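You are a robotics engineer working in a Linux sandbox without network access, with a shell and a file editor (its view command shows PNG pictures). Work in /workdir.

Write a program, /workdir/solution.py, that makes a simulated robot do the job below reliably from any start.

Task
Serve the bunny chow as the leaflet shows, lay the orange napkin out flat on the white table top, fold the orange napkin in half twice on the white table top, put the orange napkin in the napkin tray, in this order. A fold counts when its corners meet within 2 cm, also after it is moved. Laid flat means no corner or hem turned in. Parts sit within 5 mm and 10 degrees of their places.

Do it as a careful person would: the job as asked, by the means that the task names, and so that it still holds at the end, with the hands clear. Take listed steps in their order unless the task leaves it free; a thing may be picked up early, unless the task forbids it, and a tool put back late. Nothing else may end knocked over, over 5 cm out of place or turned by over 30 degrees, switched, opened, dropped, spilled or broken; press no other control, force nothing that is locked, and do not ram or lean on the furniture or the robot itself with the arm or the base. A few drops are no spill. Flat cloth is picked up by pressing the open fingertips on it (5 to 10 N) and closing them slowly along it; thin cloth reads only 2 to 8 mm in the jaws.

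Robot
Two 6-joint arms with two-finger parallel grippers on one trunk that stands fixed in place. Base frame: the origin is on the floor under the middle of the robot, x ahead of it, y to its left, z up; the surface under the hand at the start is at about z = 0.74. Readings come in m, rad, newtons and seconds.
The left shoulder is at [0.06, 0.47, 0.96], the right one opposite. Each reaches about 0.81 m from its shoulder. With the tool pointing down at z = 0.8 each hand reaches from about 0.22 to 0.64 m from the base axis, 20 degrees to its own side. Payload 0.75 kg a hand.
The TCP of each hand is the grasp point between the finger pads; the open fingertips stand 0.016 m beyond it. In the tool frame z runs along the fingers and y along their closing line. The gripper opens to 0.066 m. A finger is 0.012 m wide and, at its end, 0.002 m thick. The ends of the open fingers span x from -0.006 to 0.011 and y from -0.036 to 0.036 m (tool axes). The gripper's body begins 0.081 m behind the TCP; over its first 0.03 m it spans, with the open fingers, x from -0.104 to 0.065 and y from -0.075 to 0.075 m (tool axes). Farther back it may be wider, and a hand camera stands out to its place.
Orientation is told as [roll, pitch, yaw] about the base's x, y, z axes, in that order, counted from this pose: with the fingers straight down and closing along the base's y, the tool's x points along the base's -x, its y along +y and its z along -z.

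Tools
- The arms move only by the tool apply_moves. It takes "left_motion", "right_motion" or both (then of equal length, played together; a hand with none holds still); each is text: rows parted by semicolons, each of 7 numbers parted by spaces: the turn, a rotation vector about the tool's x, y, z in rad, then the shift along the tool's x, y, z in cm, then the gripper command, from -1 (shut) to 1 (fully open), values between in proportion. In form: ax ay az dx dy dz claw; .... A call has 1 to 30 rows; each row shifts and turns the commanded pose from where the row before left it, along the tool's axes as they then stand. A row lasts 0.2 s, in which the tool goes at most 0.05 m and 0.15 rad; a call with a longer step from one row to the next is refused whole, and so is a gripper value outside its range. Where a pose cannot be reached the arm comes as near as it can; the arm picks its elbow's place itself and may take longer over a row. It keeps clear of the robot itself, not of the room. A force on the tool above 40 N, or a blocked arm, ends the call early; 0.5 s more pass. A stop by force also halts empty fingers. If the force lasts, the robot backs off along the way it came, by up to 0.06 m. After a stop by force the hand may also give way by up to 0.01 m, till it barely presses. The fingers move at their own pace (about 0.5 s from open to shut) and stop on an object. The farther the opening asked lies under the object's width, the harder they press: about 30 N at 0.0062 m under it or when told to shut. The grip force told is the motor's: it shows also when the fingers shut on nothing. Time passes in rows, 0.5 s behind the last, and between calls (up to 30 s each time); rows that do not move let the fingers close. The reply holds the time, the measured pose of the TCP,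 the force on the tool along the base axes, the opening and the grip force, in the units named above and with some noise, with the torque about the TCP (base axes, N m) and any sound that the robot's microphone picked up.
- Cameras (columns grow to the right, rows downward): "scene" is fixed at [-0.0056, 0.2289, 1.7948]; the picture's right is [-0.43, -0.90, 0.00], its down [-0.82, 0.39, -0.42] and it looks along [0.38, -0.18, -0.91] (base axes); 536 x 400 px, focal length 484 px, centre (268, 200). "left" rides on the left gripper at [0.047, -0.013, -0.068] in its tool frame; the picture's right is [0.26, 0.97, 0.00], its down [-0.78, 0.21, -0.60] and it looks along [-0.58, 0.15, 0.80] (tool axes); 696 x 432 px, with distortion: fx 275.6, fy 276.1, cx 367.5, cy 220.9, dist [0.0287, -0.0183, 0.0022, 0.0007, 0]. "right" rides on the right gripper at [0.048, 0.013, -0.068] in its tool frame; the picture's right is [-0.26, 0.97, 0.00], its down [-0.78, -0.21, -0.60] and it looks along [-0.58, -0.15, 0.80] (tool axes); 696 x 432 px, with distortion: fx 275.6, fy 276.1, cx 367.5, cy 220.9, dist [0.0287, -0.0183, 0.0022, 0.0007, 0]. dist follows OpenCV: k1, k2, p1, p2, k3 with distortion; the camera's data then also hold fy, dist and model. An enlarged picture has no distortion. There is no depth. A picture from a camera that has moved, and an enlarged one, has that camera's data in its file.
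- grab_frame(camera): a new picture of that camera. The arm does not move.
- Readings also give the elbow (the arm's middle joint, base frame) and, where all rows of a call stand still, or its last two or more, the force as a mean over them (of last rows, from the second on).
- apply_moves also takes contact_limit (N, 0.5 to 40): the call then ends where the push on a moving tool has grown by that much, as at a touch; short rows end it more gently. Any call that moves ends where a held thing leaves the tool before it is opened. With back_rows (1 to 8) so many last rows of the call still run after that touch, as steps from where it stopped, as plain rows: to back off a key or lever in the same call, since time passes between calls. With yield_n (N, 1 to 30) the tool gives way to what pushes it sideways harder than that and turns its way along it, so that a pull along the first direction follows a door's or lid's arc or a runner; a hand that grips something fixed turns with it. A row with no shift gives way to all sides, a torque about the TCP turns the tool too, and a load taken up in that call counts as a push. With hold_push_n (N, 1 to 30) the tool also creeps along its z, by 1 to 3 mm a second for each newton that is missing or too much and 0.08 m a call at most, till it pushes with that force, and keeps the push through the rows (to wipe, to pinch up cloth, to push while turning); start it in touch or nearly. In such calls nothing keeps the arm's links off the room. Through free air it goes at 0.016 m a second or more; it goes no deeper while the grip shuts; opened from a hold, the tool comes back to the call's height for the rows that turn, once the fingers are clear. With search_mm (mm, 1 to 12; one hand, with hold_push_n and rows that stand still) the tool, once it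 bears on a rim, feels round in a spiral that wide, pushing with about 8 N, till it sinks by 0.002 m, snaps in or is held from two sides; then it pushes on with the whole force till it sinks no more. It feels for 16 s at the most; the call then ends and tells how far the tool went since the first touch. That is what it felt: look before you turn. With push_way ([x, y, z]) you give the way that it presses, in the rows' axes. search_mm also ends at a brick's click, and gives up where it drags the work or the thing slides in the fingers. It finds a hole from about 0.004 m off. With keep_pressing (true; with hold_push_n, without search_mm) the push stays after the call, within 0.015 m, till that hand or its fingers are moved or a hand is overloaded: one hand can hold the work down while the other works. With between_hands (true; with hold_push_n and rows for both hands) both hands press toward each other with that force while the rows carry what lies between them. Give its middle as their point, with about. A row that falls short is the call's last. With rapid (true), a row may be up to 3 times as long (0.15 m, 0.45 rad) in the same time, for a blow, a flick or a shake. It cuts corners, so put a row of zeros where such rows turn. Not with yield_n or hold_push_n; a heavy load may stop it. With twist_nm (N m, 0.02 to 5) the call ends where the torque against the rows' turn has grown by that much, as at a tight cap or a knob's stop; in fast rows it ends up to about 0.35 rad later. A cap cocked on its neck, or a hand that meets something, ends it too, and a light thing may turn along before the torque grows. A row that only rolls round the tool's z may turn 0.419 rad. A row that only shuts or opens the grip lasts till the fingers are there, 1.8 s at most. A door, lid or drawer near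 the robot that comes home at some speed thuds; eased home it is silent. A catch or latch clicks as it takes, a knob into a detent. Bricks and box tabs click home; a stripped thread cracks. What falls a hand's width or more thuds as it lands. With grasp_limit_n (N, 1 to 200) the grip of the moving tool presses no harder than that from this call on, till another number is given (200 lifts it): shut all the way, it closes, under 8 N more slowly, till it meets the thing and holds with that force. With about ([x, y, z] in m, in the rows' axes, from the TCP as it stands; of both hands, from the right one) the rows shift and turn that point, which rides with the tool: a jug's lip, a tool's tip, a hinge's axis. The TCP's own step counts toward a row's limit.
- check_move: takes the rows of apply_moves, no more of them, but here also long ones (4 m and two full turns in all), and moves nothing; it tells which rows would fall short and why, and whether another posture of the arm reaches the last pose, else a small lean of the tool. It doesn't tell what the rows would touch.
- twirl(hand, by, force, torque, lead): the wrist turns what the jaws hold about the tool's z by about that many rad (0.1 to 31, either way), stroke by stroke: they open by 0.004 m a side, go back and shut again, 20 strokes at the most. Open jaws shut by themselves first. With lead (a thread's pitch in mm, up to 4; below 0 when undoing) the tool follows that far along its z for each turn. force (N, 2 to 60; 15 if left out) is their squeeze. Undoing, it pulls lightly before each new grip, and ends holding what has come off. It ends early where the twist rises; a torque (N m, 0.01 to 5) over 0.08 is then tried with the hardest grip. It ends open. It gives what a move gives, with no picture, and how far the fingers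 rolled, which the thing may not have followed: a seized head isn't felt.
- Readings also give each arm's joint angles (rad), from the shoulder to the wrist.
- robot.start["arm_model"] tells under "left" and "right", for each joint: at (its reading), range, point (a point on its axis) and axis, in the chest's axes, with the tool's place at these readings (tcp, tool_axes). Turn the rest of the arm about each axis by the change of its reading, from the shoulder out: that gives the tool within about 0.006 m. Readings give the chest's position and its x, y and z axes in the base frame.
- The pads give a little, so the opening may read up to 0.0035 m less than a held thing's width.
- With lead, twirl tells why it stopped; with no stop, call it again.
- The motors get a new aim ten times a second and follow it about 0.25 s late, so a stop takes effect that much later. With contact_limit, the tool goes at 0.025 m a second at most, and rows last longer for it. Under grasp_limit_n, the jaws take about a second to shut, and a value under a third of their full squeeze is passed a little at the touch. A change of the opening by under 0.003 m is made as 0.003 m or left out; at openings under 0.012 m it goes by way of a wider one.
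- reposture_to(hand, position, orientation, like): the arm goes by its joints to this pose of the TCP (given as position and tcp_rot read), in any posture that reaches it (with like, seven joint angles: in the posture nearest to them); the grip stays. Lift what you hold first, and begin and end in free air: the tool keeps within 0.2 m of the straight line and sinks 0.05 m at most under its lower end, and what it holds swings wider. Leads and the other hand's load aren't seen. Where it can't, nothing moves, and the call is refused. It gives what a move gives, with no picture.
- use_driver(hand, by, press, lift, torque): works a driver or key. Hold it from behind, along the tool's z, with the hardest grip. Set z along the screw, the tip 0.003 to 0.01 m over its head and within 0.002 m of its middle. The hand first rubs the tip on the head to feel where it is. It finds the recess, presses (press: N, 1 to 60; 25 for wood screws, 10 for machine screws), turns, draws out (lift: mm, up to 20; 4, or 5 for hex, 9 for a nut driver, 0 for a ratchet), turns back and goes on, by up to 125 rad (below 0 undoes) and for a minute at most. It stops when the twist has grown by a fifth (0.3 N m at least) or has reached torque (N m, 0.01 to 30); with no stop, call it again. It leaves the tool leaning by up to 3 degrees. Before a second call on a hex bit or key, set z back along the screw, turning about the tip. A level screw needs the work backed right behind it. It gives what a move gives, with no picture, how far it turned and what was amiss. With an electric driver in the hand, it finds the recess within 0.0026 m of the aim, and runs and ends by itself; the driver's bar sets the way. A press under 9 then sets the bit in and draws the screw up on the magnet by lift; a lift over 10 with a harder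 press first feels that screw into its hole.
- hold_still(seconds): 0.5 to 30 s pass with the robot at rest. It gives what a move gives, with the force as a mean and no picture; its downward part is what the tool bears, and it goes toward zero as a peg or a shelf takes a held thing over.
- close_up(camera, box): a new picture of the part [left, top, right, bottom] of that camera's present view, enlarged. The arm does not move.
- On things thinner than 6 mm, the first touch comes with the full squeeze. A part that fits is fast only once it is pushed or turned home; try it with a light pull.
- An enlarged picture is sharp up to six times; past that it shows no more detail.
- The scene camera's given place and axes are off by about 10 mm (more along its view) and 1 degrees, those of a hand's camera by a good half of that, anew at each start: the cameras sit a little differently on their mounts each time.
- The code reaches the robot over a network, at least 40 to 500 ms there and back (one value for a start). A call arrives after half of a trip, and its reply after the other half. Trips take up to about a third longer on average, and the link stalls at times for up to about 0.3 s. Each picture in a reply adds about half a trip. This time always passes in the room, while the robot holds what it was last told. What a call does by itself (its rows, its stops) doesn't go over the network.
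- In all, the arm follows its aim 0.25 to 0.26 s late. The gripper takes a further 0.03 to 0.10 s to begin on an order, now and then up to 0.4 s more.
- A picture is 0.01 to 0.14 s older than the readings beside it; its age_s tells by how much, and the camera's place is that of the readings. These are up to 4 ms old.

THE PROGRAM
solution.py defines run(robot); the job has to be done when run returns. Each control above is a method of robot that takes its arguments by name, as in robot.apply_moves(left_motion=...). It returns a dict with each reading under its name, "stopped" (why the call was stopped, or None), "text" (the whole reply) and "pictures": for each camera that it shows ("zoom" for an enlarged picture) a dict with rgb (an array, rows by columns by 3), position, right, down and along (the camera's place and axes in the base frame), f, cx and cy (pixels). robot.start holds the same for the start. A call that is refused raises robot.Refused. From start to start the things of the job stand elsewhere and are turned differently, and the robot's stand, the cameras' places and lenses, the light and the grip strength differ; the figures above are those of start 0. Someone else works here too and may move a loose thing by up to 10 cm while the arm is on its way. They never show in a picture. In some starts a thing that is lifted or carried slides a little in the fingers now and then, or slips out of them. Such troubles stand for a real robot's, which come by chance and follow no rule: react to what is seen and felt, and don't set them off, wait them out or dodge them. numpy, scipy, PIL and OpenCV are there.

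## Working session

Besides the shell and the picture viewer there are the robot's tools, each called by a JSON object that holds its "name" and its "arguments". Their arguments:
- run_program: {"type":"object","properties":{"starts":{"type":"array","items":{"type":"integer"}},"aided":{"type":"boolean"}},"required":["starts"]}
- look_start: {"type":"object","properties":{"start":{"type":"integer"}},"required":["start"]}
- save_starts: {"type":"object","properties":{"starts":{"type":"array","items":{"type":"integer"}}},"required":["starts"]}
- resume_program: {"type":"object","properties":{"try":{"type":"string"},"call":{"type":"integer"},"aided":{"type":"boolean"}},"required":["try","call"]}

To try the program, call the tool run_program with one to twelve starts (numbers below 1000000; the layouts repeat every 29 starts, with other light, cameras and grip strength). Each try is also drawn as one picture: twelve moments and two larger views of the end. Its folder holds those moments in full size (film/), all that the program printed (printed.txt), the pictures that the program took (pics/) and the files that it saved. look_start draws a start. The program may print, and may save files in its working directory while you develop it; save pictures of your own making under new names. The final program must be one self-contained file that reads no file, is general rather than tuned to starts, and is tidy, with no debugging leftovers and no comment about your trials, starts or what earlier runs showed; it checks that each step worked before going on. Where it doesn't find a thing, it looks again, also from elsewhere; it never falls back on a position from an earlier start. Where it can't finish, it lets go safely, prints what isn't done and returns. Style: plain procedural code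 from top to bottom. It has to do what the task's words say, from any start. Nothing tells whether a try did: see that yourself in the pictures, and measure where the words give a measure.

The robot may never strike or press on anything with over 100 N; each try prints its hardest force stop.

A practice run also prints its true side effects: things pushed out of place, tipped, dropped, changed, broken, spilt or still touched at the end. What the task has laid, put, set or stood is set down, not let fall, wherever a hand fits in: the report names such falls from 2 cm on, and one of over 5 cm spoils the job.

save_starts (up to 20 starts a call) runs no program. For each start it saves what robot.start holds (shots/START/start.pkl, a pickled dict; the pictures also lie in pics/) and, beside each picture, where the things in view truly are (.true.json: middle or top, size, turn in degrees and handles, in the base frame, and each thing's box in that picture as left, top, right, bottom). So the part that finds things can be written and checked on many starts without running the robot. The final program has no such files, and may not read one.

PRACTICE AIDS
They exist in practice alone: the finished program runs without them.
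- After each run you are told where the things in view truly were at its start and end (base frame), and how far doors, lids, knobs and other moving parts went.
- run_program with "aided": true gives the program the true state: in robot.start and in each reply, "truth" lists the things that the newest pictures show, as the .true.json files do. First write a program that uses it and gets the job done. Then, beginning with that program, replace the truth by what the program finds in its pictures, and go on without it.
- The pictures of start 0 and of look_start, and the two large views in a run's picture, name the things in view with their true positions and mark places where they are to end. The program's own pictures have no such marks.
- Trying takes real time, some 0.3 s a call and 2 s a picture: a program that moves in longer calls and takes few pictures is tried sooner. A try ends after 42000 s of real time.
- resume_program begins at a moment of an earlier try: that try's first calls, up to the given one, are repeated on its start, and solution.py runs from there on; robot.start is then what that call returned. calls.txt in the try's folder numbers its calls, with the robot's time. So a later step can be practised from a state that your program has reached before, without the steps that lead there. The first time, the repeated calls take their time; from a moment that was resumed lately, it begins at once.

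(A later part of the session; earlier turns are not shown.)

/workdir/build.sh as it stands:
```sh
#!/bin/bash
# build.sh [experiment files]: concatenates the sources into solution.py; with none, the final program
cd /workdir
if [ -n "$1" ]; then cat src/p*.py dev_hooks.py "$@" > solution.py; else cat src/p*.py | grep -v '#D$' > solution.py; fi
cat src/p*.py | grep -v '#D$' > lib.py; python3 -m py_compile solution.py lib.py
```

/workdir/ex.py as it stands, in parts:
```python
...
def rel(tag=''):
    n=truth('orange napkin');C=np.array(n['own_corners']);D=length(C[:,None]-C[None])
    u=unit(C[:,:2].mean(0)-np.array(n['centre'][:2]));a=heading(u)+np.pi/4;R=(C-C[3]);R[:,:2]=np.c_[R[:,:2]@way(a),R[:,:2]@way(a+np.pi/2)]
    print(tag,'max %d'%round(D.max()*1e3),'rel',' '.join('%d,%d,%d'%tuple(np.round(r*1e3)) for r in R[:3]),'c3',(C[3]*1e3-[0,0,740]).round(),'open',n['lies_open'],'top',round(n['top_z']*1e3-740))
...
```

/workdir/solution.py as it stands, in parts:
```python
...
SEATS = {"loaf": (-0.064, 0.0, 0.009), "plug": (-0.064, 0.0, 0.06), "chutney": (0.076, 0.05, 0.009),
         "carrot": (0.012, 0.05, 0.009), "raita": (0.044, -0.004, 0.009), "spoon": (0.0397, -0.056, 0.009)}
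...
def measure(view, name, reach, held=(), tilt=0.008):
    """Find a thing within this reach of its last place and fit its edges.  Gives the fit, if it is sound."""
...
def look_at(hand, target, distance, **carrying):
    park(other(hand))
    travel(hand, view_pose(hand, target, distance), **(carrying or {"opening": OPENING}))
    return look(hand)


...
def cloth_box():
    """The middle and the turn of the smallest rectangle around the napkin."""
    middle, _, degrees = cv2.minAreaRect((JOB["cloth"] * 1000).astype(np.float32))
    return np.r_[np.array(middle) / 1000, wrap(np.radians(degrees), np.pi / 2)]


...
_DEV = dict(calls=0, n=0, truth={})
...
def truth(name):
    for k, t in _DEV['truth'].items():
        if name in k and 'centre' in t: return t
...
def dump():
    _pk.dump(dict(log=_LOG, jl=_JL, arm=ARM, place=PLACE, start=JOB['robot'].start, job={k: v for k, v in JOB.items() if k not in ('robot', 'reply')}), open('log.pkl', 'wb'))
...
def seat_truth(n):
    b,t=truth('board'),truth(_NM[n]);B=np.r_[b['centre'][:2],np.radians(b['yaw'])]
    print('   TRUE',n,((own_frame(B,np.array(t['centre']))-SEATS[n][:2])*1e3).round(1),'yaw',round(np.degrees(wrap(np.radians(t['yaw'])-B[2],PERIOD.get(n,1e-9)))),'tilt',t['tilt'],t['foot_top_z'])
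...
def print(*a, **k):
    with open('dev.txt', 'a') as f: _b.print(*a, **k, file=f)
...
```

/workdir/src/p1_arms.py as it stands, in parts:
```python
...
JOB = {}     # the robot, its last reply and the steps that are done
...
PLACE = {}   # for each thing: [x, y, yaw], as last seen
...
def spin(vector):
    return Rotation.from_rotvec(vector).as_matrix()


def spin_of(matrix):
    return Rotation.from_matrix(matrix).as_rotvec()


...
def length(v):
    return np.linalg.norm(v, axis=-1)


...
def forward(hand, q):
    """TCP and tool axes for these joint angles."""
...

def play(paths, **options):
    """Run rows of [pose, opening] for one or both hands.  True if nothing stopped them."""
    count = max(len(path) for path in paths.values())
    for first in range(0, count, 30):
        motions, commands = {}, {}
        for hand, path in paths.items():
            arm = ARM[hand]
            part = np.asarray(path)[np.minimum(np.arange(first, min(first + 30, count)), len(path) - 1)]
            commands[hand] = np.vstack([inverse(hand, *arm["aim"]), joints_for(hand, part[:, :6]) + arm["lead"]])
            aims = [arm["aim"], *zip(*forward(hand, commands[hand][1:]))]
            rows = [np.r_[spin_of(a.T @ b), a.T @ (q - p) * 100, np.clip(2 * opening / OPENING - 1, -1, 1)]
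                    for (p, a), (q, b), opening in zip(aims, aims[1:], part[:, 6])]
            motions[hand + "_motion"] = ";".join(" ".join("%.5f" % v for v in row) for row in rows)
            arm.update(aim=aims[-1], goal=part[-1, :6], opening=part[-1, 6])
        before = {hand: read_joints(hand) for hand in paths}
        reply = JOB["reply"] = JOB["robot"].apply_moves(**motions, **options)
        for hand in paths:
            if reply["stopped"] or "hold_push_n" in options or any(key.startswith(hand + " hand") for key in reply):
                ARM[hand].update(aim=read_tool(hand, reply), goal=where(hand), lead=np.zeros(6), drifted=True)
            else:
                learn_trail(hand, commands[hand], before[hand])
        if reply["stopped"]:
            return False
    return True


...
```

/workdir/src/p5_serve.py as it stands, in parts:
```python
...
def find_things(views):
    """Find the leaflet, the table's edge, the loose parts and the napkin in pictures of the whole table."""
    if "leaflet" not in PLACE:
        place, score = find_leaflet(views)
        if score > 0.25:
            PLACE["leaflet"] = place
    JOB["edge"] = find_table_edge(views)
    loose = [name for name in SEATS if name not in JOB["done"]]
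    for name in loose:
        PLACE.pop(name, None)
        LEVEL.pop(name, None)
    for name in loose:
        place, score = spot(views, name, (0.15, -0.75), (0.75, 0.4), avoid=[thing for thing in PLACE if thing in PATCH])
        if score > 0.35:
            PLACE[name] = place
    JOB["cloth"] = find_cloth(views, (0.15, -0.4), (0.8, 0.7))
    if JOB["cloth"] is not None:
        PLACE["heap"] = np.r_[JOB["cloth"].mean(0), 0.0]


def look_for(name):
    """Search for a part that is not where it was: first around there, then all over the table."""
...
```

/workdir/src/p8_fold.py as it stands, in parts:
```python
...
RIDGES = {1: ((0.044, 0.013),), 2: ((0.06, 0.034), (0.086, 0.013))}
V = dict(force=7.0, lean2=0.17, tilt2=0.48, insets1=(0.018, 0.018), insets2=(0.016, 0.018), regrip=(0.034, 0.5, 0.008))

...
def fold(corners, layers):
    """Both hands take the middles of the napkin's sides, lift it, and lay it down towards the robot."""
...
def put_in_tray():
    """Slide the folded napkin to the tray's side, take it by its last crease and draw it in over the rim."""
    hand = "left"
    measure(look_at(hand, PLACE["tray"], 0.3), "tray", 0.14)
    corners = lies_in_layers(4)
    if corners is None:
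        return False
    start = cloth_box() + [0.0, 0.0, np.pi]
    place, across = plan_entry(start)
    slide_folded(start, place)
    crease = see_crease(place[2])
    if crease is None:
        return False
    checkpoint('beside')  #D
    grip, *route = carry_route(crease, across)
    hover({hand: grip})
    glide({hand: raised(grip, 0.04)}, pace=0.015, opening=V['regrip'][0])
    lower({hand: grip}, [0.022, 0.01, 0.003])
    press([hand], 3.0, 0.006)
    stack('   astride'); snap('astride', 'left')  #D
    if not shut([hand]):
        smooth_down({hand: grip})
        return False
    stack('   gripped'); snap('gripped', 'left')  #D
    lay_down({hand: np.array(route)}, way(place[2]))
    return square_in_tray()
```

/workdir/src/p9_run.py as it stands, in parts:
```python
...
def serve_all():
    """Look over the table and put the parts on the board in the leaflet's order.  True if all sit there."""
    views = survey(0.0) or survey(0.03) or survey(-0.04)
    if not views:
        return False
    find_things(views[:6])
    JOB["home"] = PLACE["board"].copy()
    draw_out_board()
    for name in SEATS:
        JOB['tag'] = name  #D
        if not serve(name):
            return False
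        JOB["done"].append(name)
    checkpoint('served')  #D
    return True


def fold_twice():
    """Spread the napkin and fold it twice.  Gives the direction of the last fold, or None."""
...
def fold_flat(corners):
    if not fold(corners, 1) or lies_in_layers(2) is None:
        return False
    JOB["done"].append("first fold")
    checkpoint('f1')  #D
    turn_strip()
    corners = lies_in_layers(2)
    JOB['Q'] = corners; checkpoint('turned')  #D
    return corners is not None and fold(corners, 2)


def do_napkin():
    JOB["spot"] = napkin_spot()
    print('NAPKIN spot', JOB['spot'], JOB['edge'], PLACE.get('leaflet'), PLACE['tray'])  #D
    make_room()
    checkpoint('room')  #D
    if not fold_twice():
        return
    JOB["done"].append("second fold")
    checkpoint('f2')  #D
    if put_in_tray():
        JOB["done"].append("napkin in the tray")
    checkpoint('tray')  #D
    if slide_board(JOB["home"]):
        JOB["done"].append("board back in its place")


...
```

```bash
cd /workdir && python3 - <<'EOF'
s=open('src/p1_arms.py').read()
s=s.replace('''            aims = [arm["aim"], *zip(*forward(hand, commands[hand][1:]))]
''','''            aims = [arm["aim"]]
            for tcp, axes in zip(*forward(hand, commands[hand][1:])):
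                aims.append(step_towards(aims[-1], tcp, axes))
''')
s=s.replace('''def play(paths, **options):''','''def step_towards(aim, tcp, axes):
    """The next aim of a tool, no farther from the last than a row may go."""
    shift, twist = tcp - aim[0], spin_of(aim[1].T @ axes)
    share = 1 / max(1.0, length(shift) / 0.049, length(twist) / 0.148)
    return aim[0] + share * shift, aim[1] @ spin(share * twist)


def play(paths, **options):''')
open('src/p1_arms.py','w').write(s)
s=open('src/p5_serve.py').read()
s=s.replace("        if score > 0.35:\n            PLACE[name] = place","        if score > 0.5:\n            PLACE[name] = place")
open('src/p5_serve.py','w').write(s)
s=open('src/p9_run.py').read()
s=s.replace('''    JOB["home"] = PLACE["board"].copy()
''','''    JOB["home"] = PLACE["board"].copy()
    if not all(name in PLACE or look_for(name) for name in SEATS):
        return False
''')
s=s.replace('''    if not fold_twice():
        return
    JOB["done"].append("second fold")
    checkpoint('f2')  #D
    if put_in_tray():
        JOB["done"].append("napkin in the tray")
    checkpoint('tray')  #D
''','''    if any(fold_twice() for _ in range(V['cycles'])):
        JOB["done"].append("second fold")
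        checkpoint('f2')  #D
        if put_in_tray():
            JOB["done"].append("napkin in the tray")
        checkpoint('tray')  #D
''')
s=s.replace('''    return corners is not None and fold(corners, 2)
''','''    return corners is not None and fold(corners, 2) and lies_in_layers(4) is not None
''')
open('src/p9_run.py','w').write(s)
s=open('src/p8_fold.py').read()
s=s.replace("V = dict(force=7.0,","V = dict(cycles=3, force=7.0,")
s=s.replace('''    measure(look_at(hand, PLACE["tray"], 0.3), "tray", 0.14)
    corners = lies_in_layers(4)
    if corners is None:
        return False
    start =''','''    measure(look_at(hand, PLACE["tray"], 0.3), "tray", 0.14)
    start =''')
open('src/p8_fold.py','w').write(s)
EOF
cat > e52.py <<'EOF'
_lil=lies_in_layers
def extra_views(layers):
    b=cloth_box()
    JOB['tag']='extra%d'%layers
    if layers==4:
        for h,off,d in (('left',(.03,-.03),.2),('right',(.05,-.05),.2)):
            v=look_at(h,b[:2]+off,d)
    JOB['tag']=None
def lies_in_layers(layers):
    global spread_corners
    sc=spread_corners;got=[]
    def keep(v): got.append(sc(v));return got[-1]
    spread_corners=keep;JOB['tag']='L%d'%layers
    try: r=_lil(layers)
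    finally: spread_corners=sc;JOB['tag']=None
    C=np.array(truth('orange napkin')['own_corners']);D=length(C[:,None]-C[None])
    bad=D.max() if layers==4 else np.sort(D,1)[:,1].max()
    print('   CHECK',layers,'ok' if r is not None else 'BAD','true %d'%round(bad*1e3))
    if got: extra_views(layers)
    if layers==4: rel('F2')
    return got[-1] if got and bad<(.0195 if layers==4 else .0175) else None
_lay=lay_flat
def lay_flat():
    print('LAYFLAT call',_DEV['calls'],'time',JOB['reply']['time']);r=_lay()
    if r is None: print('LAY FAILED');checkpoint('layfail')
    return r
_ck=checkpoint
def checkpoint(tag):
    n=_DEV.setdefault('cks',{});n[tag]=n.get(tag,0)+1;_ck(tag if n[tag]==1 else '%s%d'%(tag,n[tag]))
_run=run
def run(robot):
    try: _run(robot)
    finally:
        print('END',JOB['done'],JOB['reply']['time'])
        for n in JOB['done'][:6]: seat_truth(n)
        dump()
EOF
./build.sh ex.py e52.py && python3 undef.py solution.py; grep -n "SEATS}" solution.py | head -3
```

```text
undefined []
```

{"name": "run_program", "arguments": {"starts": [42,43,44,45,46,47,48,49,50,51,52,53], "aided": true}}

```text
start 42: the program ran to its end; ended at 867 s after 491 calls; force stops 0; side effects: none; picture: runs/152_start42/film.png
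truly, at the start (base frame, m): serving board middle [0.319, -0.219, 0.748], turned -88.0 degrees; curry-filled loaf middle [0.512, -0.316, 0.77], turned -111.0 degrees; bread plug middle [0.318, -0.527, 0.752], turned -5.0 degrees; sambal spoon middle [0.523, -0.102, 0.746], turned -70.0 degrees; carrot sambal dish middle [0.562, -0.445, 0.756], turned 80.0 degrees; chutney dish middle [0.366, -0.397, 0.756], turned -163.0 degrees; raita dish middle [0.291, -0.387, 0.756], turned 123.0 degrees; orange napkin middle [0.392, 0.056, 0.756], its own corners [[0.351, 0.074, 0.74], [0.337, 0.007, 0.755], [0.47, -0.067, 0.741], [0.454, 0.163, 0.743]], 35% lying open; white table top top [0.506, -0.01, 0.74], turned -90.0 degrees; tray top [0.331, 0.303, 0.745], turned -92.0 degrees; napkin tray middle [0.331, 0.303, 0.754], turned -92.0 degrees; leaflet middle [0.692, -0.094, 0.873], turned -95.0 degrees
truly, at the end (base frame, m): serving board middle [0.316, -0.215, 0.748], turned -89.0 degrees; curry-filled loaf middle [0.315, -0.153, 0.779], turned 91.0 degrees; bread plug middle [0.315, -0.155, 0.812], turned 91.0 degrees; sambal spoon middle [0.262, -0.258, 0.755], turned -88.0 degrees; carrot sambal dish middle [0.366, -0.227, 0.765], turned -12.0 degrees; chutney dish middle [0.367, -0.29, 0.765], turned 136.0 degrees; raita dish middle [0.312, -0.259, 0.765], turned 48.0 degrees; orange napkin middle [0.322, 0.101, 0.743], its own corners [[0.257, 0.027, 0.744], [0.254, 0.031, 0.741], [0.251, 0.037, 0.742], [0.25, 0.037, 0.744]], 27% lying open; white table top top [0.506, -0.01, 0.74], turned -90.0 degrees; tray top [0.329, 0.317, 0.745], turned -92.0 degrees; napkin tray middle [0.329, 0.317, 0.754], turned -92.0 degrees

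start 43: the program ran to its end; ended at 87 s after 71 calls; force stops 0; side effects: none; picture: runs/152_start43/film.png
truly, at the start (base frame, m): serving board middle [0.342, -0.11, 0.748], turned -89.0 degrees; curry-filled loaf middle [0.513, -0.287, 0.77], turned -31.0 degrees; bread plug middle [0.606, -0.083, 0.752], turned 174.0 degrees; sambal spoon middle [0.574, 0.01, 0.746], turned -164.0 degrees; carrot sambal dish middle [0.433, -0.435, 0.756], turned -149.0 degrees; chutney dish middle [0.612, -0.211, 0.756], turned -106.0 degrees; raita dish middle [0.633, -0.367, 0.756], turned -51.0 degrees; orange napkin middle [0.487, 0.172, 0.758], its own corners [[0.466, 0.178, 0.74], [0.434, 0.091, 0.757], [0.5, 0.05, 0.741], [0.572, 0.255, 0.741]], 31% lying open; white table top top [0.556, 0.04, 0.74], turned -90.0 degrees; tray top [0.516, 0.475, 0.745], turned -113.0 degrees
truly, at the end (base frame, m): serving board middle [0.342, -0.11, 0.748], turned -89.0 degrees; curry-filled loaf middle [0.513, -0.287, 0.77], turned -31.0 degrees; bread plug middle [0.606, -0.083, 0.752], turned 174.0 degrees; sambal spoon middle [0.574, 0.01, 0.746], turned -164.0 degrees; carrot sambal dish middle [0.433, -0.435, 0.756], turned -149.0 degrees; chutney dish middle [0.612, -0.211, 0.756], turned -106.0 degrees; raita dish middle [0.633, -0.367, 0.756], turned -51.0 degrees; orange napkin middle [0.487, 0.172, 0.758], its own corners [[0.466, 0.178, 0.74], [0.434, 0.091, 0.757], [0.5, 0.05, 0.741], [0.572, 0.255, 0.741]], 31% lying open; white table top top [0.556, 0.04, 0.74], turned -90.0 degrees; tray top [0.516, 0.475, 0.745], turned -113.0 degrees; napkin tray middle [0.516, 0.475, 0.754], turned -113.0 degrees

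start 44: the program ran to its end; ended at 528 s after 388 calls; force stops 0; side effects: none; picture: runs/152_start44/film.png
truly, at the start (base frame, m): serving board middle [0.242, -0.133, 0.748], turned -95.0 degrees; curry-filled loaf middle [0.384, -0.33, 0.77], turned 20.0 degrees; bread plug middle [0.472, -0.054, 0.752], turned 124.0 degrees; sambal spoon middle [0.485, -0.126, 0.746], turned -9.0 degrees; carrot sambal dish middle [0.313, 0.066, 0.756], turned -69.0 degrees; chutney dish middle [0.495, -0.273, 0.756], turned -47.0 degrees; raita dish middle [0.248, -0.334, 0.756], turned -85.0 degrees; orange napkin middle [0.367, 0.181, 0.759], its own corners [[0.347, 0.209, 0.74], [0.293, 0.14, 0.757], [0.372, 0.046, 0.741], [0.456, 0.261, 0.741]], 32% lying open; white table top top [0.456, 0.09, 0.74], turned -90.0 degrees; tray top [0.355, 0.514, 0.745], turned -108.0 degrees; napkin tray middle [0.355, 0.514, 0.754], turned -108.0 degrees
truly, at the end (base frame, m): serving board middle [0.268, -0.126, 0.748], turned -92.0 degrees; curry-filled loaf middle [0.271, -0.064, 0.779], turned -92.0 degrees; bread plug middle [0.27, -0.066, 0.812], turned -92.0 degrees; sambal spoon middle [0.21, -0.166, 0.755], turned -92.0 degrees; carrot sambal dish middle [0.318, -0.14, 0.765], turned -87.0 degrees; chutney dish middle [0.317, -0.203, 0.765], turned -138.0 degrees; raita dish middle [0.263, -0.171, 0.765], turned -71.0 degrees; orange napkin middle [0.367, 0.181, 0.759], its own corners [[0.347, 0.209, 0.74], [0.293, 0.14, 0.757], [0.372, 0.046, 0.741], [0.456, 0.261, 0.741]], 32% lying open; white table top top [0.456, 0.09, 0.74], turned -90.0 degrees; tray top [0.355, 0.514, 0.745], turned -108.0 degrees; napkin tray middle [0.355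, 0.514, 0.754], turned -108.0 degrees

start 45: the program ran to its end; ended at 1601 s after 865 calls; force stops 0; side effects: none; picture: runs/152_start45/film.png
truly, at the start (base frame, m): serving board middle [0.306, -0.004, 0.748], turned -95.0 degrees; curry-filled loaf middle [0.479, -0.139, 0.77], turned -100.0 degrees; bread plug middle [0.512, -0.319, 0.752], turned 85.0 degrees; sambal spoon middle [0.482, 0.078, 0.746], turned -4.0 degrees; carrot sambal dish middle [0.502, -0.044, 0.756], turned -60.0 degrees; chutney dish middle [0.465, -0.226, 0.756], turned -73.0 degrees; raita dish middle [0.368, -0.362, 0.756], turned -10.0 degrees; orange napkin middle [0.424, 0.262, 0.755], its own corners [[0.404, 0.289, 0.741], [0.349, 0.258, 0.758], [0.358, 0.135, 0.741], [0.538, 0.26, 0.741]], 38% lying open; white table top top [0.506, 0.14, 0.74], turned -90.0 degrees; tray top [0.321, 0.474, 0.745], turned -82.0 degrees; napkin tray middle [0.321, 0.474, 0.754], turned -82.0 degrees
truly, at the end (base frame, m): serving board middle [0.315, -0.002, 0.748], turned -98.0 degrees; curry-filled loaf middle [0.322, 0.06, 0.779], turned -98.0 degrees; bread plug middle [0.322, 0.058, 0.812], turned -98.0 degrees; sambal spoon middle [0.255, -0.033, 0.755], turned -96.0 degrees; carrot sambal dish middle [0.362, -0.02, 0.765], turned -54.0 degrees; chutney dish middle [0.353, -0.084, 0.765], turned -171.0 degrees; raita dish middle [0.305, -0.045, 0.765], turned 2.0 degrees; orange napkin middle [0.477, 0.05, 0.748], its own corners [[0.352, 0.131, 0.746], [0.568, 0.195, 0.765], [0.405, 0.037, 0.767], [0.408, -0.082, 0.753]], 48% lying open; white table top top [0.506, 0.14, 0.74], turned -90.0 degrees; tray top [0.321, 0.474, 0.745], turned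 -82.0 degrees; napkin tray middle [0.321, 0.474, 0.754], turned -82.0 degrees

start 46: the program ran to its end; ended at 1100 s after 576 calls; force stops 1, the hardest at 40 N; side effects: none; picture: runs/152_start46/film.png
truly, at the start (base frame, m): serving board middle [0.361, -0.017, 0.748], turned 90.0 degrees; curry-filled loaf middle [0.445, -0.208, 0.77], turned 52.0 degrees; bread plug middle [0.318, -0.29, 0.752], turned -1.0 degrees; sambal spoon middle [0.532, -0.007, 0.746], turned 149.0 degrees; carrot sambal dish middle [0.295, -0.205, 0.756], turned 80.0 degrees; chutney dish middle [0.512, -0.327, 0.756], turned -153.0 degrees; raita dish middle [0.363, -0.391, 0.756], turned -60.0 degrees; orange napkin middle [0.511, 0.235, 0.759], its own corners [[0.482, 0.253, 0.741], [0.525, 0.139, 0.752], [0.536, 0.112, 0.741], [0.575, 0.315, 0.741]], 28% lying open; white table top top [0.556, 0.09, 0.74], turned -90.0 degrees; tray top [0.432, 0.474, 0.745], turned -102.0 degrees; napkin tray middle [0.432, 0.474, 0.754], turned -102.0 degrees
truly, at the end (base frame, m): serving board middle [0.364, -0.014, 0.748], turned 89.0 degrees; curry-filled loaf middle [0.362, -0.078, 0.779], turned 89.0 degrees; bread plug middle [0.361, -0.077, 0.812], turned -91.0 degrees; sambal spoon middle [0.421, 0.025, 0.755], turned 90.0 degrees; carrot sambal dish middle [0.314, -0.002, 0.765], turned -147.0 degrees; chutney dish middle [0.316, 0.062, 0.765], turned -32.0 degrees; raita dish middle [0.368, 0.029, 0.765], turned 19.0 degrees; orange napkin middle [0.387, 0.272, 0.743], its own corners [[0.311, 0.211, 0.743], [0.31, 0.211, 0.741], [0.309, 0.223, 0.741], [0.302, 0.229, 0.744]], 27% lying open; white table top top [0.556, 0.09, 0.74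], turned -90.0 degrees; tray top [0.438, 0.484, 0.745], turned -102.0 degrees; napkin tray middle [0.438, 0.484, 0.754], turned -102.0 degrees

start 47: the program ran to its end; ended at 1089 s after 657 calls; force stops 0; side effects: none; picture: runs/152_start47/film.png
truly, at the start (base frame, m): serving board middle [0.306, -0.125, 0.748], turned -90.0 degrees; curry-filled loaf middle [0.442, -0.175, 0.77], turned 12.0 degrees; bread plug middle [0.345, -0.348, 0.752], turned 112.0 degrees; sambal spoon middle [0.429, 0.043, 0.746], turned 166.0 degrees; carrot sambal dish middle [0.554, -0.131, 0.756], turned 107.0 degrees; chutney dish middle [0.519, -0.326, 0.756], turned -150.0 degrees; raita dish middle [0.436, -0.08, 0.756], turned -36.0 degrees; orange napkin middle [0.399, 0.205, 0.76], its own corners [[0.387, 0.225, 0.741], [0.353, 0.15, 0.753], [0.387, 0.083, 0.744], [0.484, 0.277, 0.741]], 28% lying open; white table top top [0.506, 0.09, 0.74], turned -90.0 degrees; tray top [0.313, 0.453, 0.745], turned -93.0 degrees; leaflet middle [0.717, -0.097, 0.873], turned -91.0 degrees; napkin tray middle [0.313, 0.453, 0.754], turned -93.0 degrees
truly, at the end (base frame, m): serving board middle [0.313, -0.127, 0.748], turned -90.0 degrees; curry-filled loaf middle [0.312, -0.065, 0.779], turned -91.0 degrees; bread plug middle [0.311, -0.067, 0.812], turned -91.0 degrees; sambal spoon middle [0.255, -0.168, 0.755], turned -90.0 degrees; carrot sambal dish middle [0.362, -0.139, 0.765], turned 35.0 degrees; chutney dish middle [0.361, -0.204, 0.765], turned 133.0 degrees; raita dish middle [0.308, -0.172, 0.765], turned 10.0 degrees; orange napkin middle [0.44, 0.056, 0.747], its own corners [[0.529, 0.049, 0.741], [0.369, 0.118, 0.741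], [0.316, -0.015, 0.741], [0.562, -0.048, 0.741]], 60% lying open; white table top top [0.506, 0.09, 0.74], turned -90.0 degrees; tray top [0.313, 0.453, 0.745], turned -93.0 degrees; napkin tray middle [0.313, 0.453, 0.754], turned -93.0 degrees

start 48: the program ran to its end; ended at 974 s after 639 calls; force stops 0; side effects: none; picture: runs/152_start48/film.png
truly, at the start (base frame, m): serving board middle [0.352, -0.203, 0.748], turned -100.0 degrees; curry-filled loaf middle [0.49, -0.406, 0.77], turned 177.0 degrees; bread plug middle [0.516, 0.005, 0.752], turned -99.0 degrees; sambal spoon middle [0.571, -0.149, 0.746], turned -145.0 degrees; carrot sambal dish middle [0.534, -0.279, 0.756], turned -168.0 degrees; chutney dish middle [0.592, -0.427, 0.756], turned 164.0 degrees; raita dish middle [0.342, -0.377, 0.756], turned 4.0 degrees; orange napkin middle [0.45, 0.182, 0.761], its own corners [[0.433, 0.206, 0.74], [0.396, 0.166, 0.756], [0.453, 0.05, 0.741], [0.541, 0.247, 0.742]], 29% lying open; white table top top [0.556, 0.04, 0.74], turned -90.0 degrees; tray top [0.45, 0.402, 0.745], turned -79.0 degrees; napkin tray middle [0.45, 0.402, 0.754], turned -79.0 degrees; leaflet middle [0.753, -0.145, 0.873], turned -93.0 degrees
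truly, at the end (base frame, m): serving board middle [0.351, -0.199, 0.748], turned -101.0 degrees; curry-filled loaf middle [0.363, -0.138, 0.779], turned 79.0 degrees; bread plug middle [0.365, -0.137, 0.812], turned -101.0 degrees; sambal spoon middle [0.288, -0.226, 0.755], turned -101.0 degrees; carrot sambal dish middle [0.398, -0.221, 0.765], turned 91.0 degrees; chutney dish middle [0.386, -0.284, 0.765], turned 64.0 degrees; raita dish middle [0.339, -0.242, 0.765], turned 27.0 degrees; orange napkin middle [0.504, 0.004, 0.746], its own corners [[0.446, -0.172, 0.751], [0.504, -0.043, 0.741], [0.527, 0.189, 0.756], [0.354, 0.079, 0.753]], 56% lying open; white table top top [0.556, 0.04, 0.74], turned -90.0 degrees; tray top [0.45, 0.402, 0.745], turned -79.0 degrees; napkin tray middle [0.45, 0.402, 0.754], turned -79.0 degrees

start 49: the program ran to its end; ended at 1322 s after 779 calls; force stops 0; side effects: none; picture: runs/152_start49/film.png
truly, at the start (base frame, m): serving board middle [0.346, -0.206, 0.748], turned -93.0 degrees; curry-filled loaf middle [0.407, -0.476, 0.77], turned -152.0 degrees; bread plug middle [0.511, -0.2, 0.752], turned -160.0 degrees; sambal spoon middle [0.499, -0.035, 0.746], turned 99.0 degrees; carrot sambal dish middle [0.504, -0.295, 0.756], turned 165.0 degrees; chutney dish middle [0.453, -0.382, 0.756], turned -164.0 degrees; raita dish middle [0.263, -0.397, 0.756], turned 18.0 degrees; orange napkin middle [0.448, 0.127, 0.756], its own corners [[0.415, 0.139, 0.74], [0.391, 0.061, 0.769], [0.494, 0.002, 0.754], [0.508, 0.198, 0.742]], 31% lying open; white table top top [0.506, 0.04, 0.74], turned -90.0 degrees; tray top [0.461, 0.447, 0.745], turned -60.0 degrees; leaflet middle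 [0.707, -0.164, 0.873], turned -89.0 degrees; napkin tray middle [0.461, 0.447, 0.754], turned -60.0 degrees
truly, at the end (base frame, m): serving board middle [0.348, -0.204, 0.748], turned -94.0 degrees; curry-filled loaf middle [0.35, -0.142, 0.779], turned 87.0 degrees; bread plug middle [0.349, -0.144, 0.812], turned 87.0 degrees; sambal spoon middle [0.288, -0.244, 0.755], turned -94.0 degrees; carrot sambal dish middle [0.396, -0.219, 0.765], turned 74.0 degrees; chutney dish middle [0.392, -0.283, 0.765], turned 103.0 degrees; raita dish middle [0.341, -0.249, 0.765], turned 0.0 degrees; orange napkin middle [0.504, 0.06, 0.746], its own corners [[0.483, 0.249, 0.741], [0.381, 0.0, 0.741], [0.545, -0.104, 0.748], [0.476, 0.13, 0.743]], 57% lying open; white table top top [0.506, 0.04, 0.74], turned -90.0 degrees; tray top [0.461, 0.447, 0.745], turned -60.0 degrees; napkin tray middle [0.461, 0.447, 0.754], turned -60.0 degrees

start 50: the program ran to its end; ended at 1296 s after 721 calls; force stops 0; side effects: none; picture: runs/152_start50/film.png
truly, at the start (base frame, m): serving board middle [0.332, -0.269, 0.748], turned -71.0 degrees; curry-filled loaf middle [0.546, -0.377, 0.77], turned -150.0 degrees; bread plug middle [0.535, -0.235, 0.752], turned -124.0 degrees; sambal spoon middle [0.52, -0.058, 0.746], turned 154.0 degrees; carrot sambal dish middle [0.397, -0.088, 0.756], turned 23.0 degrees; chutney dish middle [0.423, -0.485, 0.756], turned -161.0 degrees; raita dish middle [0.306, -0.469, 0.756], turned 141.0 degrees; orange napkin middle [0.377, 0.126, 0.754], its own corners [[0.34, 0.133, 0.741], [0.32, 0.076, 0.758], [0.402, -0.016, 0.741], [0.445, 0.22, 0.741]], 37% lying open; white table top top [0.506,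 -0.01, 0.74], turned -90.0 degrees; tray top [0.424, 0.349, 0.745], turned -119.0 degrees; leaflet middle [0.716, -0.195, 0.873], turned -88.0 degrees; napkin tray middle [0.424, 0.349, 0.754], turned -119.0 degrees
truly, at the end (base frame, m): serving board middle [0.329, -0.27, 0.748], turned -70.0 degrees; curry-filled loaf middle [0.307, -0.21, 0.779], turned 110.0 degrees; bread plug middle [0.309, -0.208, 0.812], turned 110.0 degrees; sambal spoon middle [0.291, -0.325, 0.755], turned -68.0 degrees; carrot sambal dish middle [0.38, -0.265, 0.765], turned -45.0 degrees; chutney dish middle [0.403, -0.324, 0.765], turned 125.0 degrees; raita dish middle [0.34, -0.313, 0.765], turned -153.0 degrees; orange napkin middle [0.456, 0.047, 0.751], its own corners [[0.515, 0.04, 0.74], [0.487, 0.072, 0.742], [0.463, 0.07, 0.741], [0.498, -0.036, 0.746]], 24% lying open; white table top top [0.506, -0.01, 0.74], turned -90.0 degrees; tray top [0.424, 0.349, 0.745], turned -119.0 degrees; napkin tray middle [0.424, 0.349, 0.754], turned -119.0 degrees

start 51: the program ran to its end; ended at 1080 s after 612 calls; force stops 0; side effects: none; picture: runs/152_start51/film.png
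truly, at the start (base frame, m): serving board middle [0.325, -0.299, 0.748], turned -81.0 degrees; curry-filled loaf middle [0.277, -0.521, 0.77], turned -167.0 degrees; bread plug middle [0.429, -0.491, 0.752], turned 92.0 degrees; sambal spoon middle [0.514, -0.201, 0.746], turned 0.0 degrees; carrot sambal dish middle [0.568, -0.402, 0.756], turned 98.0 degrees; chutney dish middle [0.485, -0.295, 0.756], turned -160.0 degrees; raita dish middle [0.476, -0.378, 0.756], turned -80.0 degrees; orange napkin middle [0.421, 0.041, 0.76], its own corners [[0.404, 0.067, 0.74], [0.37, 0.008, 0.746], [0.425, -0.1, 0.746], [0.503, 0.092, 0.741]], 31% lying open; white table top top [0.506, -0.06, 0.74], turned -90.0 degrees; tray top [0.304, 0.348, 0.745], turned -91.0 degrees; napkin tray middle [0.304, 0.348, 0.754], turned -91.0 degrees; leaflet middle [0.705, -0.26, 0.873], turned -90.0 degrees
truly, at the end (base frame, m): serving board middle [0.315, -0.3, 0.748], turned -83.0 degrees; curry-filled loaf middle [0.307, -0.238, 0.779], turned 97.0 degrees; bread plug middle [0.307, -0.24, 0.812], turned -83.0 degrees; sambal spoon middle [0.264, -0.348, 0.755], turned -82.0 degrees; carrot sambal dish middle [0.365, -0.305, 0.765], turned 63.0 degrees; chutney dish middle [0.373, -0.369, 0.765], turned 114.0 degrees; raita dish middle [0.316, -0.345, 0.765], turned -104.0 degrees; orange napkin middle [0.439, 0.035, 0.746], its own corners [[0.331, 0.094, 0.754], [0.569, 0.129, 0.741], [0.556, -0.099, 0.745], [0.315, -0.048, 0.754]], 67% lying open; white table top top [0.506, -0.06, 0.74], turned -90.0 degrees; napkin tray middle [0.304, 0.348, 0.754], turned -91.0 degrees

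start 52: the program ran to its end; ended at 1260 s after 622 calls; force stops 0; side effects: none; picture: runs/152_start52/film.png
truly, at the start (base frame, m): serving board middle [0.319, -0.168, 0.748], turned -90.0 degrees; curry-filled loaf middle [0.472, -0.209, 0.77], turned 47.0 degrees; bread plug middle [0.565, -0.223, 0.752], turned -6.0 degrees; sambal spoon middle [0.52, -0.091, 0.746], turned -44.0 degrees; carrot sambal dish middle [0.483, -0.301, 0.756], turned -108.0 degrees; chutney dish middle [0.401, -0.406, 0.756], turned -93.0 degrees; raita dish middle [0.527, -0.397, 0.756], turned -157.0 degrees; orange napkin middle [0.445, 0.194, 0.76], its own corners [[0.427, 0.22, 0.741], [0.451, 0.106, 0.748], [0.458, 0.061, 0.741], [0.512, 0.27, 0.744]], 27% lying open; white table top top [0.506, 0.04, 0.74], turned -90.0 degrees; tray top [0.443, 0.449, 0.745], turned -110.0 degrees; napkin tray middle [0.443, 0.449, 0.754], turned -110.0 degrees; leaflet middle [0.702, -0.207, 0.873], turned -90.0 degrees
truly, at the end (base frame, m): serving board middle [0.317, -0.17, 0.748], turned -91.0 degrees; curry-filled loaf middle [0.318, -0.107, 0.779], turned -91.0 degrees; bread plug middle [0.318, -0.109, 0.812], turned 89.0 degrees; sambal spoon middle [0.26, -0.21, 0.755], turned -91.0 degrees; carrot sambal dish middle [0.366, -0.183, 0.765], turned -127.0 degrees; chutney dish middle [0.366, -0.247, 0.765], turned 177.0 degrees; raita dish middle [0.313, -0.214, 0.765], turned 111.0 degrees; orange napkin middle [0.423, 0.047, 0.745], its own corners [[0.485, 0.191, 0.741], [0.464, 0.16, 0.751], [0.482, -0.101, 0.741], [0.481, -0.094, 0.747]], 46% lying open; white table top top [0.506, 0.04, 0.74], turned -90.0 degrees; tray top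 [0.443, 0.449, 0.745], turned -110.0 degrees; napkin tray middle [0.443, 0.449, 0.754], turned -110.0 degrees

start 53: the program ran to its end; ended at 1224 s after 676 calls; force stops 0; side effects: none; picture: runs/152_start53/film.png
truly, at the start (base frame, m): serving board middle [0.301, -0.174, 0.748], turned -85.0 degrees; curry-filled loaf middle [0.42, -0.516, 0.77], turned 106.0 degrees; bread plug middle [0.518, -0.351, 0.752], turned -130.0 degrees; sambal spoon middle [0.487, -0.124, 0.746], turned 130.0 degrees; carrot sambal dish middle [0.539, -0.265, 0.756], turned 80.0 degrees; chutney dish middle [0.46, -0.429, 0.756], turned -13.0 degrees; raita dish middle [0.274, -0.422, 0.756], turned 12.0 degrees; orange napkin middle [0.45, 0.039, 0.76], its own corners [[0.435, 0.068, 0.74], [0.382, -0.013, 0.743], [0.426, -0.08, 0.741], [0.55, 0.125, 0.741]], 32% lying open; white table top top [0.506, -0.06, 0.74], turned -90.0 degrees; tray top [0.371, 0.346, 0.745], turned -53.0 degrees; napkin tray middle [0.371, 0.346, 0.754], turned -53.0 degrees; leaflet middle [0.702, -0.267, 0.873], turned -94.0 degrees
truly, at the end (base frame, m): serving board middle [0.303, -0.171, 0.748], turned -81.0 degrees; curry-filled loaf middle [0.293, -0.109, 0.779], turned 98.0 degrees; bread plug middle [0.294, -0.11, 0.812], turned -82.0 degrees; sambal spoon middle [0.253, -0.221, 0.755], turned -82.0 degrees; carrot sambal dish middle [0.353, -0.175, 0.765], turned 41.0 degrees; chutney dish middle [0.363, -0.239, 0.765], turned -97.0 degrees; raita dish middle [0.305, -0.215, 0.765], turned 66.0 degrees; orange napkin middle [0.391, -0.015, 0.75], its own corners [[0.284, -0.06, 0.741], [0.465, -0.069, 0.741], [0.386, -0.091, 0.75], [0.308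, 0.016, 0.74]], 34% lying open; white table top top [0.506, -0.06, 0.74], turned -90.0 degrees; tray top [0.371, 0.346, 0.745], turned -53.0 degrees; napkin tray middle [0.371, 0.346, 0.754], turned -53.0 degrees
```

```bash
cd /workdir; for s in 42 43 44 45 46 47 48 49 50 51 52 53; do echo "=== $s"; grep -E "^(LAY|   CHECK|F2|END|Not|NAPKIN|BESIDE|TRAY|L2|L4)" runs/152_start$s/dev.txt | cut -c1-46 | tr '\n' '|' | sed 's/LAY share //g; s/LAYFLAT call/\nLF/g; s/  */ /g' | cut -c1-700; echo; done
```

```text
=== 42
NAPKIN spot [0.4022 0.0115] 0.1780000000000000|
LF 226 time 346.4|0.333 slack 185 [0.82 0. 0.78 0.36|0.888 slack 17 [0.85 0.86 0.91 0.47]|0.925 slack 13 [0.9 0.96 0.97 0.64]|0.942 slack 3 [0.89 0.96 0.89 0.6 ] |L2 share 0.476 [0.89 0.82 0.79 0.78] [-5. -1. | CHECK 2 ok true 4|L2 share 0.475 [0.82 0.88 0.88 0.74] [-3. -1. | CHECK 2 ok true 3|L4 share 0.243 [0.62 0.58 0.83 0.55] [-7. -1. | CHECK 4 ok true 14|F2 max 14 rel 10,6,1 5,2,-3 -1,-1,-3 c3 [484. |BESIDE max 13 rel 11,7,1 7,4,-2 1,1,-1 c3 [250|Not done: napkin in the tray|END ['loaf', 'plug', 'chutney', 'carrot', 'rai|

=== 43
Not done: loaf, plug, chutney, carrot, raita, |END [] 86.7|

=== 44
Not done: spoon, napkin laid flat, first fold,|END ['loaf', 'plug', 'chutney', 'carrot', 'rai|

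=== 45
NAPKIN spot [0.4089 0.03 ] 0.2020000000000001|
LF 284 time 471.8|0.357 slack 188 [0.5 0. 0.87 0. |0.451 slack 173 [0. 0. 0.9 0. ] 40|0.867 slack 33 [0.5 0.89 0.97 0.31]|0.909 slack 9 [0.38 0.85 0.99 0.4 ] |0.896 slack 9 [0.38 0.91 0.95 0.55] |0.898 slack 8 [0.45 0.91 0.96 0.41] |0.897 slack 8 [0.43 0.91 0.94 0.57] |0.857 slack 47 [0. 0.87 0.99 0.6 ]|0.959 slack 8 [0.6 0.85 0.93 0.63] |L2 share 0.483 [0. 0.68 0.75 0.93] [-7. -3. | CHECK 2 ok true 8|L2 share 0.483 [0.65 0.84 0.95 0. ] [-9. -4. | CHECK 2 ok true 7|L4 share 0.253 [0.69 0.41 0.79 0.61] [-3. -2. | CHECK 4 ok true 56|F2 max 56 rel 20,27,15 -3,51,-2 8,-3,0 c3 [470|
LF 587 time 1060.7|0.254 slack 211 [0.73 0.51 0.84 0.64|0.245 slack 225 [0.46 0.49 0.79 0. |0.258 slack 219 [0.82 0.61 0.8 0.31|0.259 slack 218 [0.47 0.83 0.64 0.8 |LAY FAILED|
LF 696 time 1261.4|0.455 slack 158 [0.59 0. 0.3 0.32|0.473 slack 151 [0.55 0.74 0. 0. |0.467 slack 160 [0.81 0.83 0. 0. |0.524 slack 119 [0.45 0.65 0. 0.32|LAY FAILED|Not done: napkin laid flat, first fold, second|END ['loaf', 'plug', 'chutney', 'carrot', 'rai|

=== 46
NAPKIN spot [0.42 0.03] 0.22600000000000012 [ |
LF 293 time 516.5|0.262 slack 227 [0.83 0.44 0.76 0. |0.360 slack 207 [0.8 0. 0.78 0. |0.903 slack 30 [0.69 0.86 0.99 0.37]|0.953 slack 4 [0.96 0.9 0.98 0.38] |L2 share 0.483 [0.82 0.82 0.82 0.75] [-5. -3. | CHECK 2 ok true 5|L2 share 0.481 [0.77 0.82 0.84 0.76] [-5. -3. | CHECK 2 ok true 5|L4 share 0.245 [0.32 0.44 0.82 0.36] [-11. -1| CHECK 4 ok true 18|F2 max 18 rel 16,9,-1 16,8,-3 4,6,-3 c3 [479. |BESIDE max 20 rel 16,12,-1 16,11,-3 5,8,-3 c3 |Not done: napkin in the tray|END ['loaf', 'plug', 'chutney', 'carrot', 'rai|

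=== 47
NAPKIN spot [0.42 0.03] 0.17800000000000007 [ |
LF 255 time 354.5|0.269 slack 205 [0.89 0.77 0.88 0.47|0.883 slack 27 [0.57 0.82 0.93 0.6 ]|0.937 slack 7 [0.81 0.9 0.95 0.71] |L2 share 0.478 [0.86 0.84 0.88 0.78] [-3. -1. | CHECK 2 ok true 5|L2 share 0.474 [0.8 0.89 0.92 0.73] [-5. -5. | CHECK 2 ok true 4|L4 share 0.270 [0.49 0.33 0.8 0.57] [-8. -6. | CHECK 4 BAD true 89|F2 max 89 rel 62,61,-10 -26,74,-10 12,5,11 c3 |
LF 425 time 651.1|0.271 slack 217 [0.66 0.34 0.8 0.68|0.460 slack 100 [0.74 0.59 0.73 0.75|0.508 slack 96 [0.53 0.82 0.78 0.52]|0.688 slack 98 [0.63 0. 0.72 0.33]|LAY FAILED|
LF 565 time 908.6|0.717 slack 90 [0. 0. 0.74 0.72]|0.717 slack 90 [0. 0. 0.7 0.64]|0.716 slack 91 [0. 0. 0.73 0.61]|0.716 slack 89 [0. 0. 0.72 0.58]|LAY FAILED|Not done: napkin laid flat, first fold, second|END ['loaf', 'plug', 'chutney', 'carrot', 'rai|

=== 48
NAPKIN spot [0.42 0.03] 0.23200000000000012 [ |
LF 268 time 320.1|0.278 slack 199 [0.95 0.33 0.79 0.81|0.926 slack 19 [0.65 0.91 0.95 0.76]|0.955 slack 3 [0.85 0.88 0.92 0.82] |L2 share 0.465 [0.93 0.8 0.74 0.77] [-9. -7. | CHECK 2 ok true 67|
LF 370 time 494.6|0.465 slack 88 [0.9 0.81 0.78 0.74]|0.307 slack 206 [0. 0.43 0. 0. |0.316 slack 148 [0.43 0. 0. 0.53|0.312 slack 138 [0.46 0. 0. 0. |LAY FAILED|
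LF 475 time 688.7|0.573 slack 110 [0. 0.89 0.66 0.61|0.594 slack 111 [0. 0.88 0.66 0.41|0.603 slack 111 [0. 0.97 0.39 0. |0.626 slack 113 [0. 0.94 0.84 0. |LAY FAILED|Not done: napkin laid flat, first fold, second|END ['loaf', 'plug', 'chutney', 'carrot', 'rai|

=== 49
NAPKIN spot [0.42 0.03] 0.17800000000000007 [ |
LF 235 time 318.6|0.292 slack 208 [0.37 0. 0. 0.87|0.892 slack 22 [0.31 0.88 0.95 0.45]|0.924 slack 21 [0.45 0.94 0.92 0. ]|0.939 slack 16 [0.34 0.97 0.94 0.62]|0.957 slack 2 [0.6 0.97 0.99 0.63] |L2 share 0.485 [0.88 0.77 0.81 0.74] [-5. -5. | CHECK 2 ok true 8|L2 share 0.480 [0.79 0.77 0.83 0.83] [-6. -5. | CHECK 2 ok true 6|L4 share 0.275 [0.42 0.64 0.96 0.56] [-7. -4. | CHECK 4 BAD true 63|F2 max 63 rel 49,40,4 7,59,-7 7,2,2 c3 [478. -|
LF 461 time 734.2|0.273 slack 212 [0.39 0.68 0.95 0.62|0.520 slack 101 [0.63 0.59 0.86 0.52|0.577 slack 104 [0.43 0. 0.88 0. |0.404 slack 136 [0. 0.34 0.95 0.39|LAY FAILED|
LF 611 time 1013.5|0.434 slack 167 [0. 0. 0.35 0.4 |0.591 slack 113 [0.65 0.81 0.32 0.41|0.605 slack 133 [0. 0.88 0.43 0.52|0.584 slack 116 [0.38 0.83 0.43 0. |LAY FAILED|Not done: napkin laid flat, first fold, second|END ['loaf', 'plug', 'chutney', 'carrot', 'rai|

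=== 50
NAPKIN spot [0.42 0.0271] 0.1810000000000000|
LF 244 time 355.2|0.344 slack 197 [0.53 0. 0.86 0. |0.353 slack 202 [0. 0.35 0.75 0. |0.886 slack 20 [0. 0.75 0.89 0.52]|0.919 slack 13 [0.57 0.75 0.94 0.5 ]|0.927 slack 9 [0.54 0.76 0.96 0.69] |L2 share 0.473 [0.92 0.76 0.81 0.72] [-3. -3. | CHECK 2 ok true 17|L2 share 0.482 [0.81 0.85 0.86 0.57] [-5. -4. | CHECK 2 ok true 17|L4 share 0.251 [0. 0.63 0.88 0.6 ] [-13. -7| CHECK 4 ok true 86|F2 max 86 rel 22,79,15 -46,58,-12 -23,10,-9 c3|
LF 471 time 818.3|0.243 slack 214 [0. 0.57 0.9 0.61|0.242 slack 215 [0.33 0.75 0.89 0.81|0.206 slack 234 [0.4 0.57 0. 0.55|0.207 slack 238 [0. 0.43 0. 0.76|LAY FAILED|
LF 603 time 1072.5|0.210 slack 240 [0. 0. 0.3 0.63|0.206 slack 241 [0. 0. 0. 0.79|0.209 slack 235 [0.5 0. 0.66 0.73|0.221 slack 223 [0.61 0.66 0.41 0.55|LAY FAILED|Not done: napkin laid flat, first fold, second|END ['loaf', 'plug', 'chutney', 'carrot', 'rai|

=== 51
NAPKIN spot [0.4141 0.03 ] 0.1780000000000000|
LF 234 time 326.4|0.292 slack 220 [0.9 0. 0.88 0. |0.854 slack 45 [0.31 0.88 0.93 0.35]|0.889 slack 34 [0. 0.82 0.94 0.61]|0.936 slack 11 [0.32 0.9 0.92 0.55]|L2 share 0.462 [0.64 0.84 0.81 0.65] [-19. -5| CHECK 2 ok true 34|
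LF 370 time 581.6|0.462 slack 89 [0.64 0.93 0.76 0.62]|0.481 slack 154 [0.51 0.73 0. 0.6 |0.490 slack 144 [0. 0.52 0.83 0.65|0.567 slack 165 [0. 0.66 0.82 0.6 |LAY FAILED|
LF 526 time 887.6|0.548 slack 120 [0.5 0.42 0. 0. |0.649 slack 98 [0. 0. 0. 0.33]|0.649 slack 98 [0. 0. 0. 0.32]|0.652 slack 95 [0. 0. 0. 0.] 331,94,|LAY FAILED|Not done: napkin laid flat, first fold, second|END ['loaf', 'plug', 'chutney', 'carrot', 'rai|

=== 52
NAPKIN spot [0.4083 0.03 ] 0.1750000000000000|
LF 247 time 398.4|0.258 slack 219 [0.92 0. 0.8 0. |0.913 slack 17 [0.69 0.92 0.97 0.77]|0.952 slack 3 [0.9 0.9 0.98 0.76] |L2 share 0.479 [0.91 0.79 0.79 0.88] [-5. -3. | CHECK 2 ok true 8|L2 share 0.479 [0.84 0.8 0.96 0.87] [-5. -3. | CHECK 2 ok true 8|L4 share 0.247 [0.64 0.72 0.46 0.52] [-5. -5. | CHECK 4 ok true 39|F2 max 39 rel 10,8,5 1,39,-3 4,5,-2 c3 [477. -|
LF 416 time 779.1|0.247 slack 211 [0.69 0.75 0.47 0.5 |0.453 slack 111 [0.79 0.75 0. 0.37|0.379 slack 208 [0. 0.93 0.6 0. |0.340 slack 205 [0. 0.54 0.56 0.36|LAY FAILED|
LF 532 time 1058.4|0.905 slack 35 [0.61 0.5 0.89 0.61]|0.950 slack 8 [0.61 0.44 0.85 0.48] |L2 share 0.467 [0.56 0.96 0.88 0.6 ] [-13. -7| CHECK 2 ok true 36|Not done: first fold, second fold, napkin in t|END ['loaf', 'plug', 'chutney', 'carrot', 'rai|

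=== 53
NAPKIN spot [0.4093 0.0173] 0.1720000000000000|
LF 244 time 367.6|0.295 slack 222 [0.82 0.31 0.79 0. |0.908 slack 24 [0.42 0.8 0.95 0.8 ]|0.957 slack 6 [0.4 0.86 0.97 0.65] |L2 share 0.482 [0.52 0.82 0.87 0.87] [-5. -1. | CHECK 2 ok true 9|L2 share 0.478 [0.89 0.76 0.95 0.52] [-3. -3. | CHECK 2 ok true 10|L4 share 0.242 [0.51 0. 0.79 0.55] [-16. -11| CHECK 4 ok true 112|F2 max 112 rel -7,59,0 -79,80,0 -72,-10,0 c3 [|
LF 419 time 698.7|0.250 slack 227 [0.69 0. 0.77 0.45|0.258 slack 242 [0.44 0. 0.6 0.56|0.259 slack 239 [0.78 0.35 0. 0.64|0.260 slack 256 [0.86 0. 0.84 0.48|LAY FAILED|
LF 544 time 936.8|0.310 slack 226 [0. 0.57 0. 0. |0.305 slack 227 [0. 0.68 0.61 0. |0.574 slack 152 [0. 0. 0.91 0.34|0.349 slack 176 [0. 0.47 0.81 0.49|LAY FAILED|Not done: napkin laid flat, first fold, second|END ['loaf', 'plug', 'chutney', 'carrot', 'rai|
```

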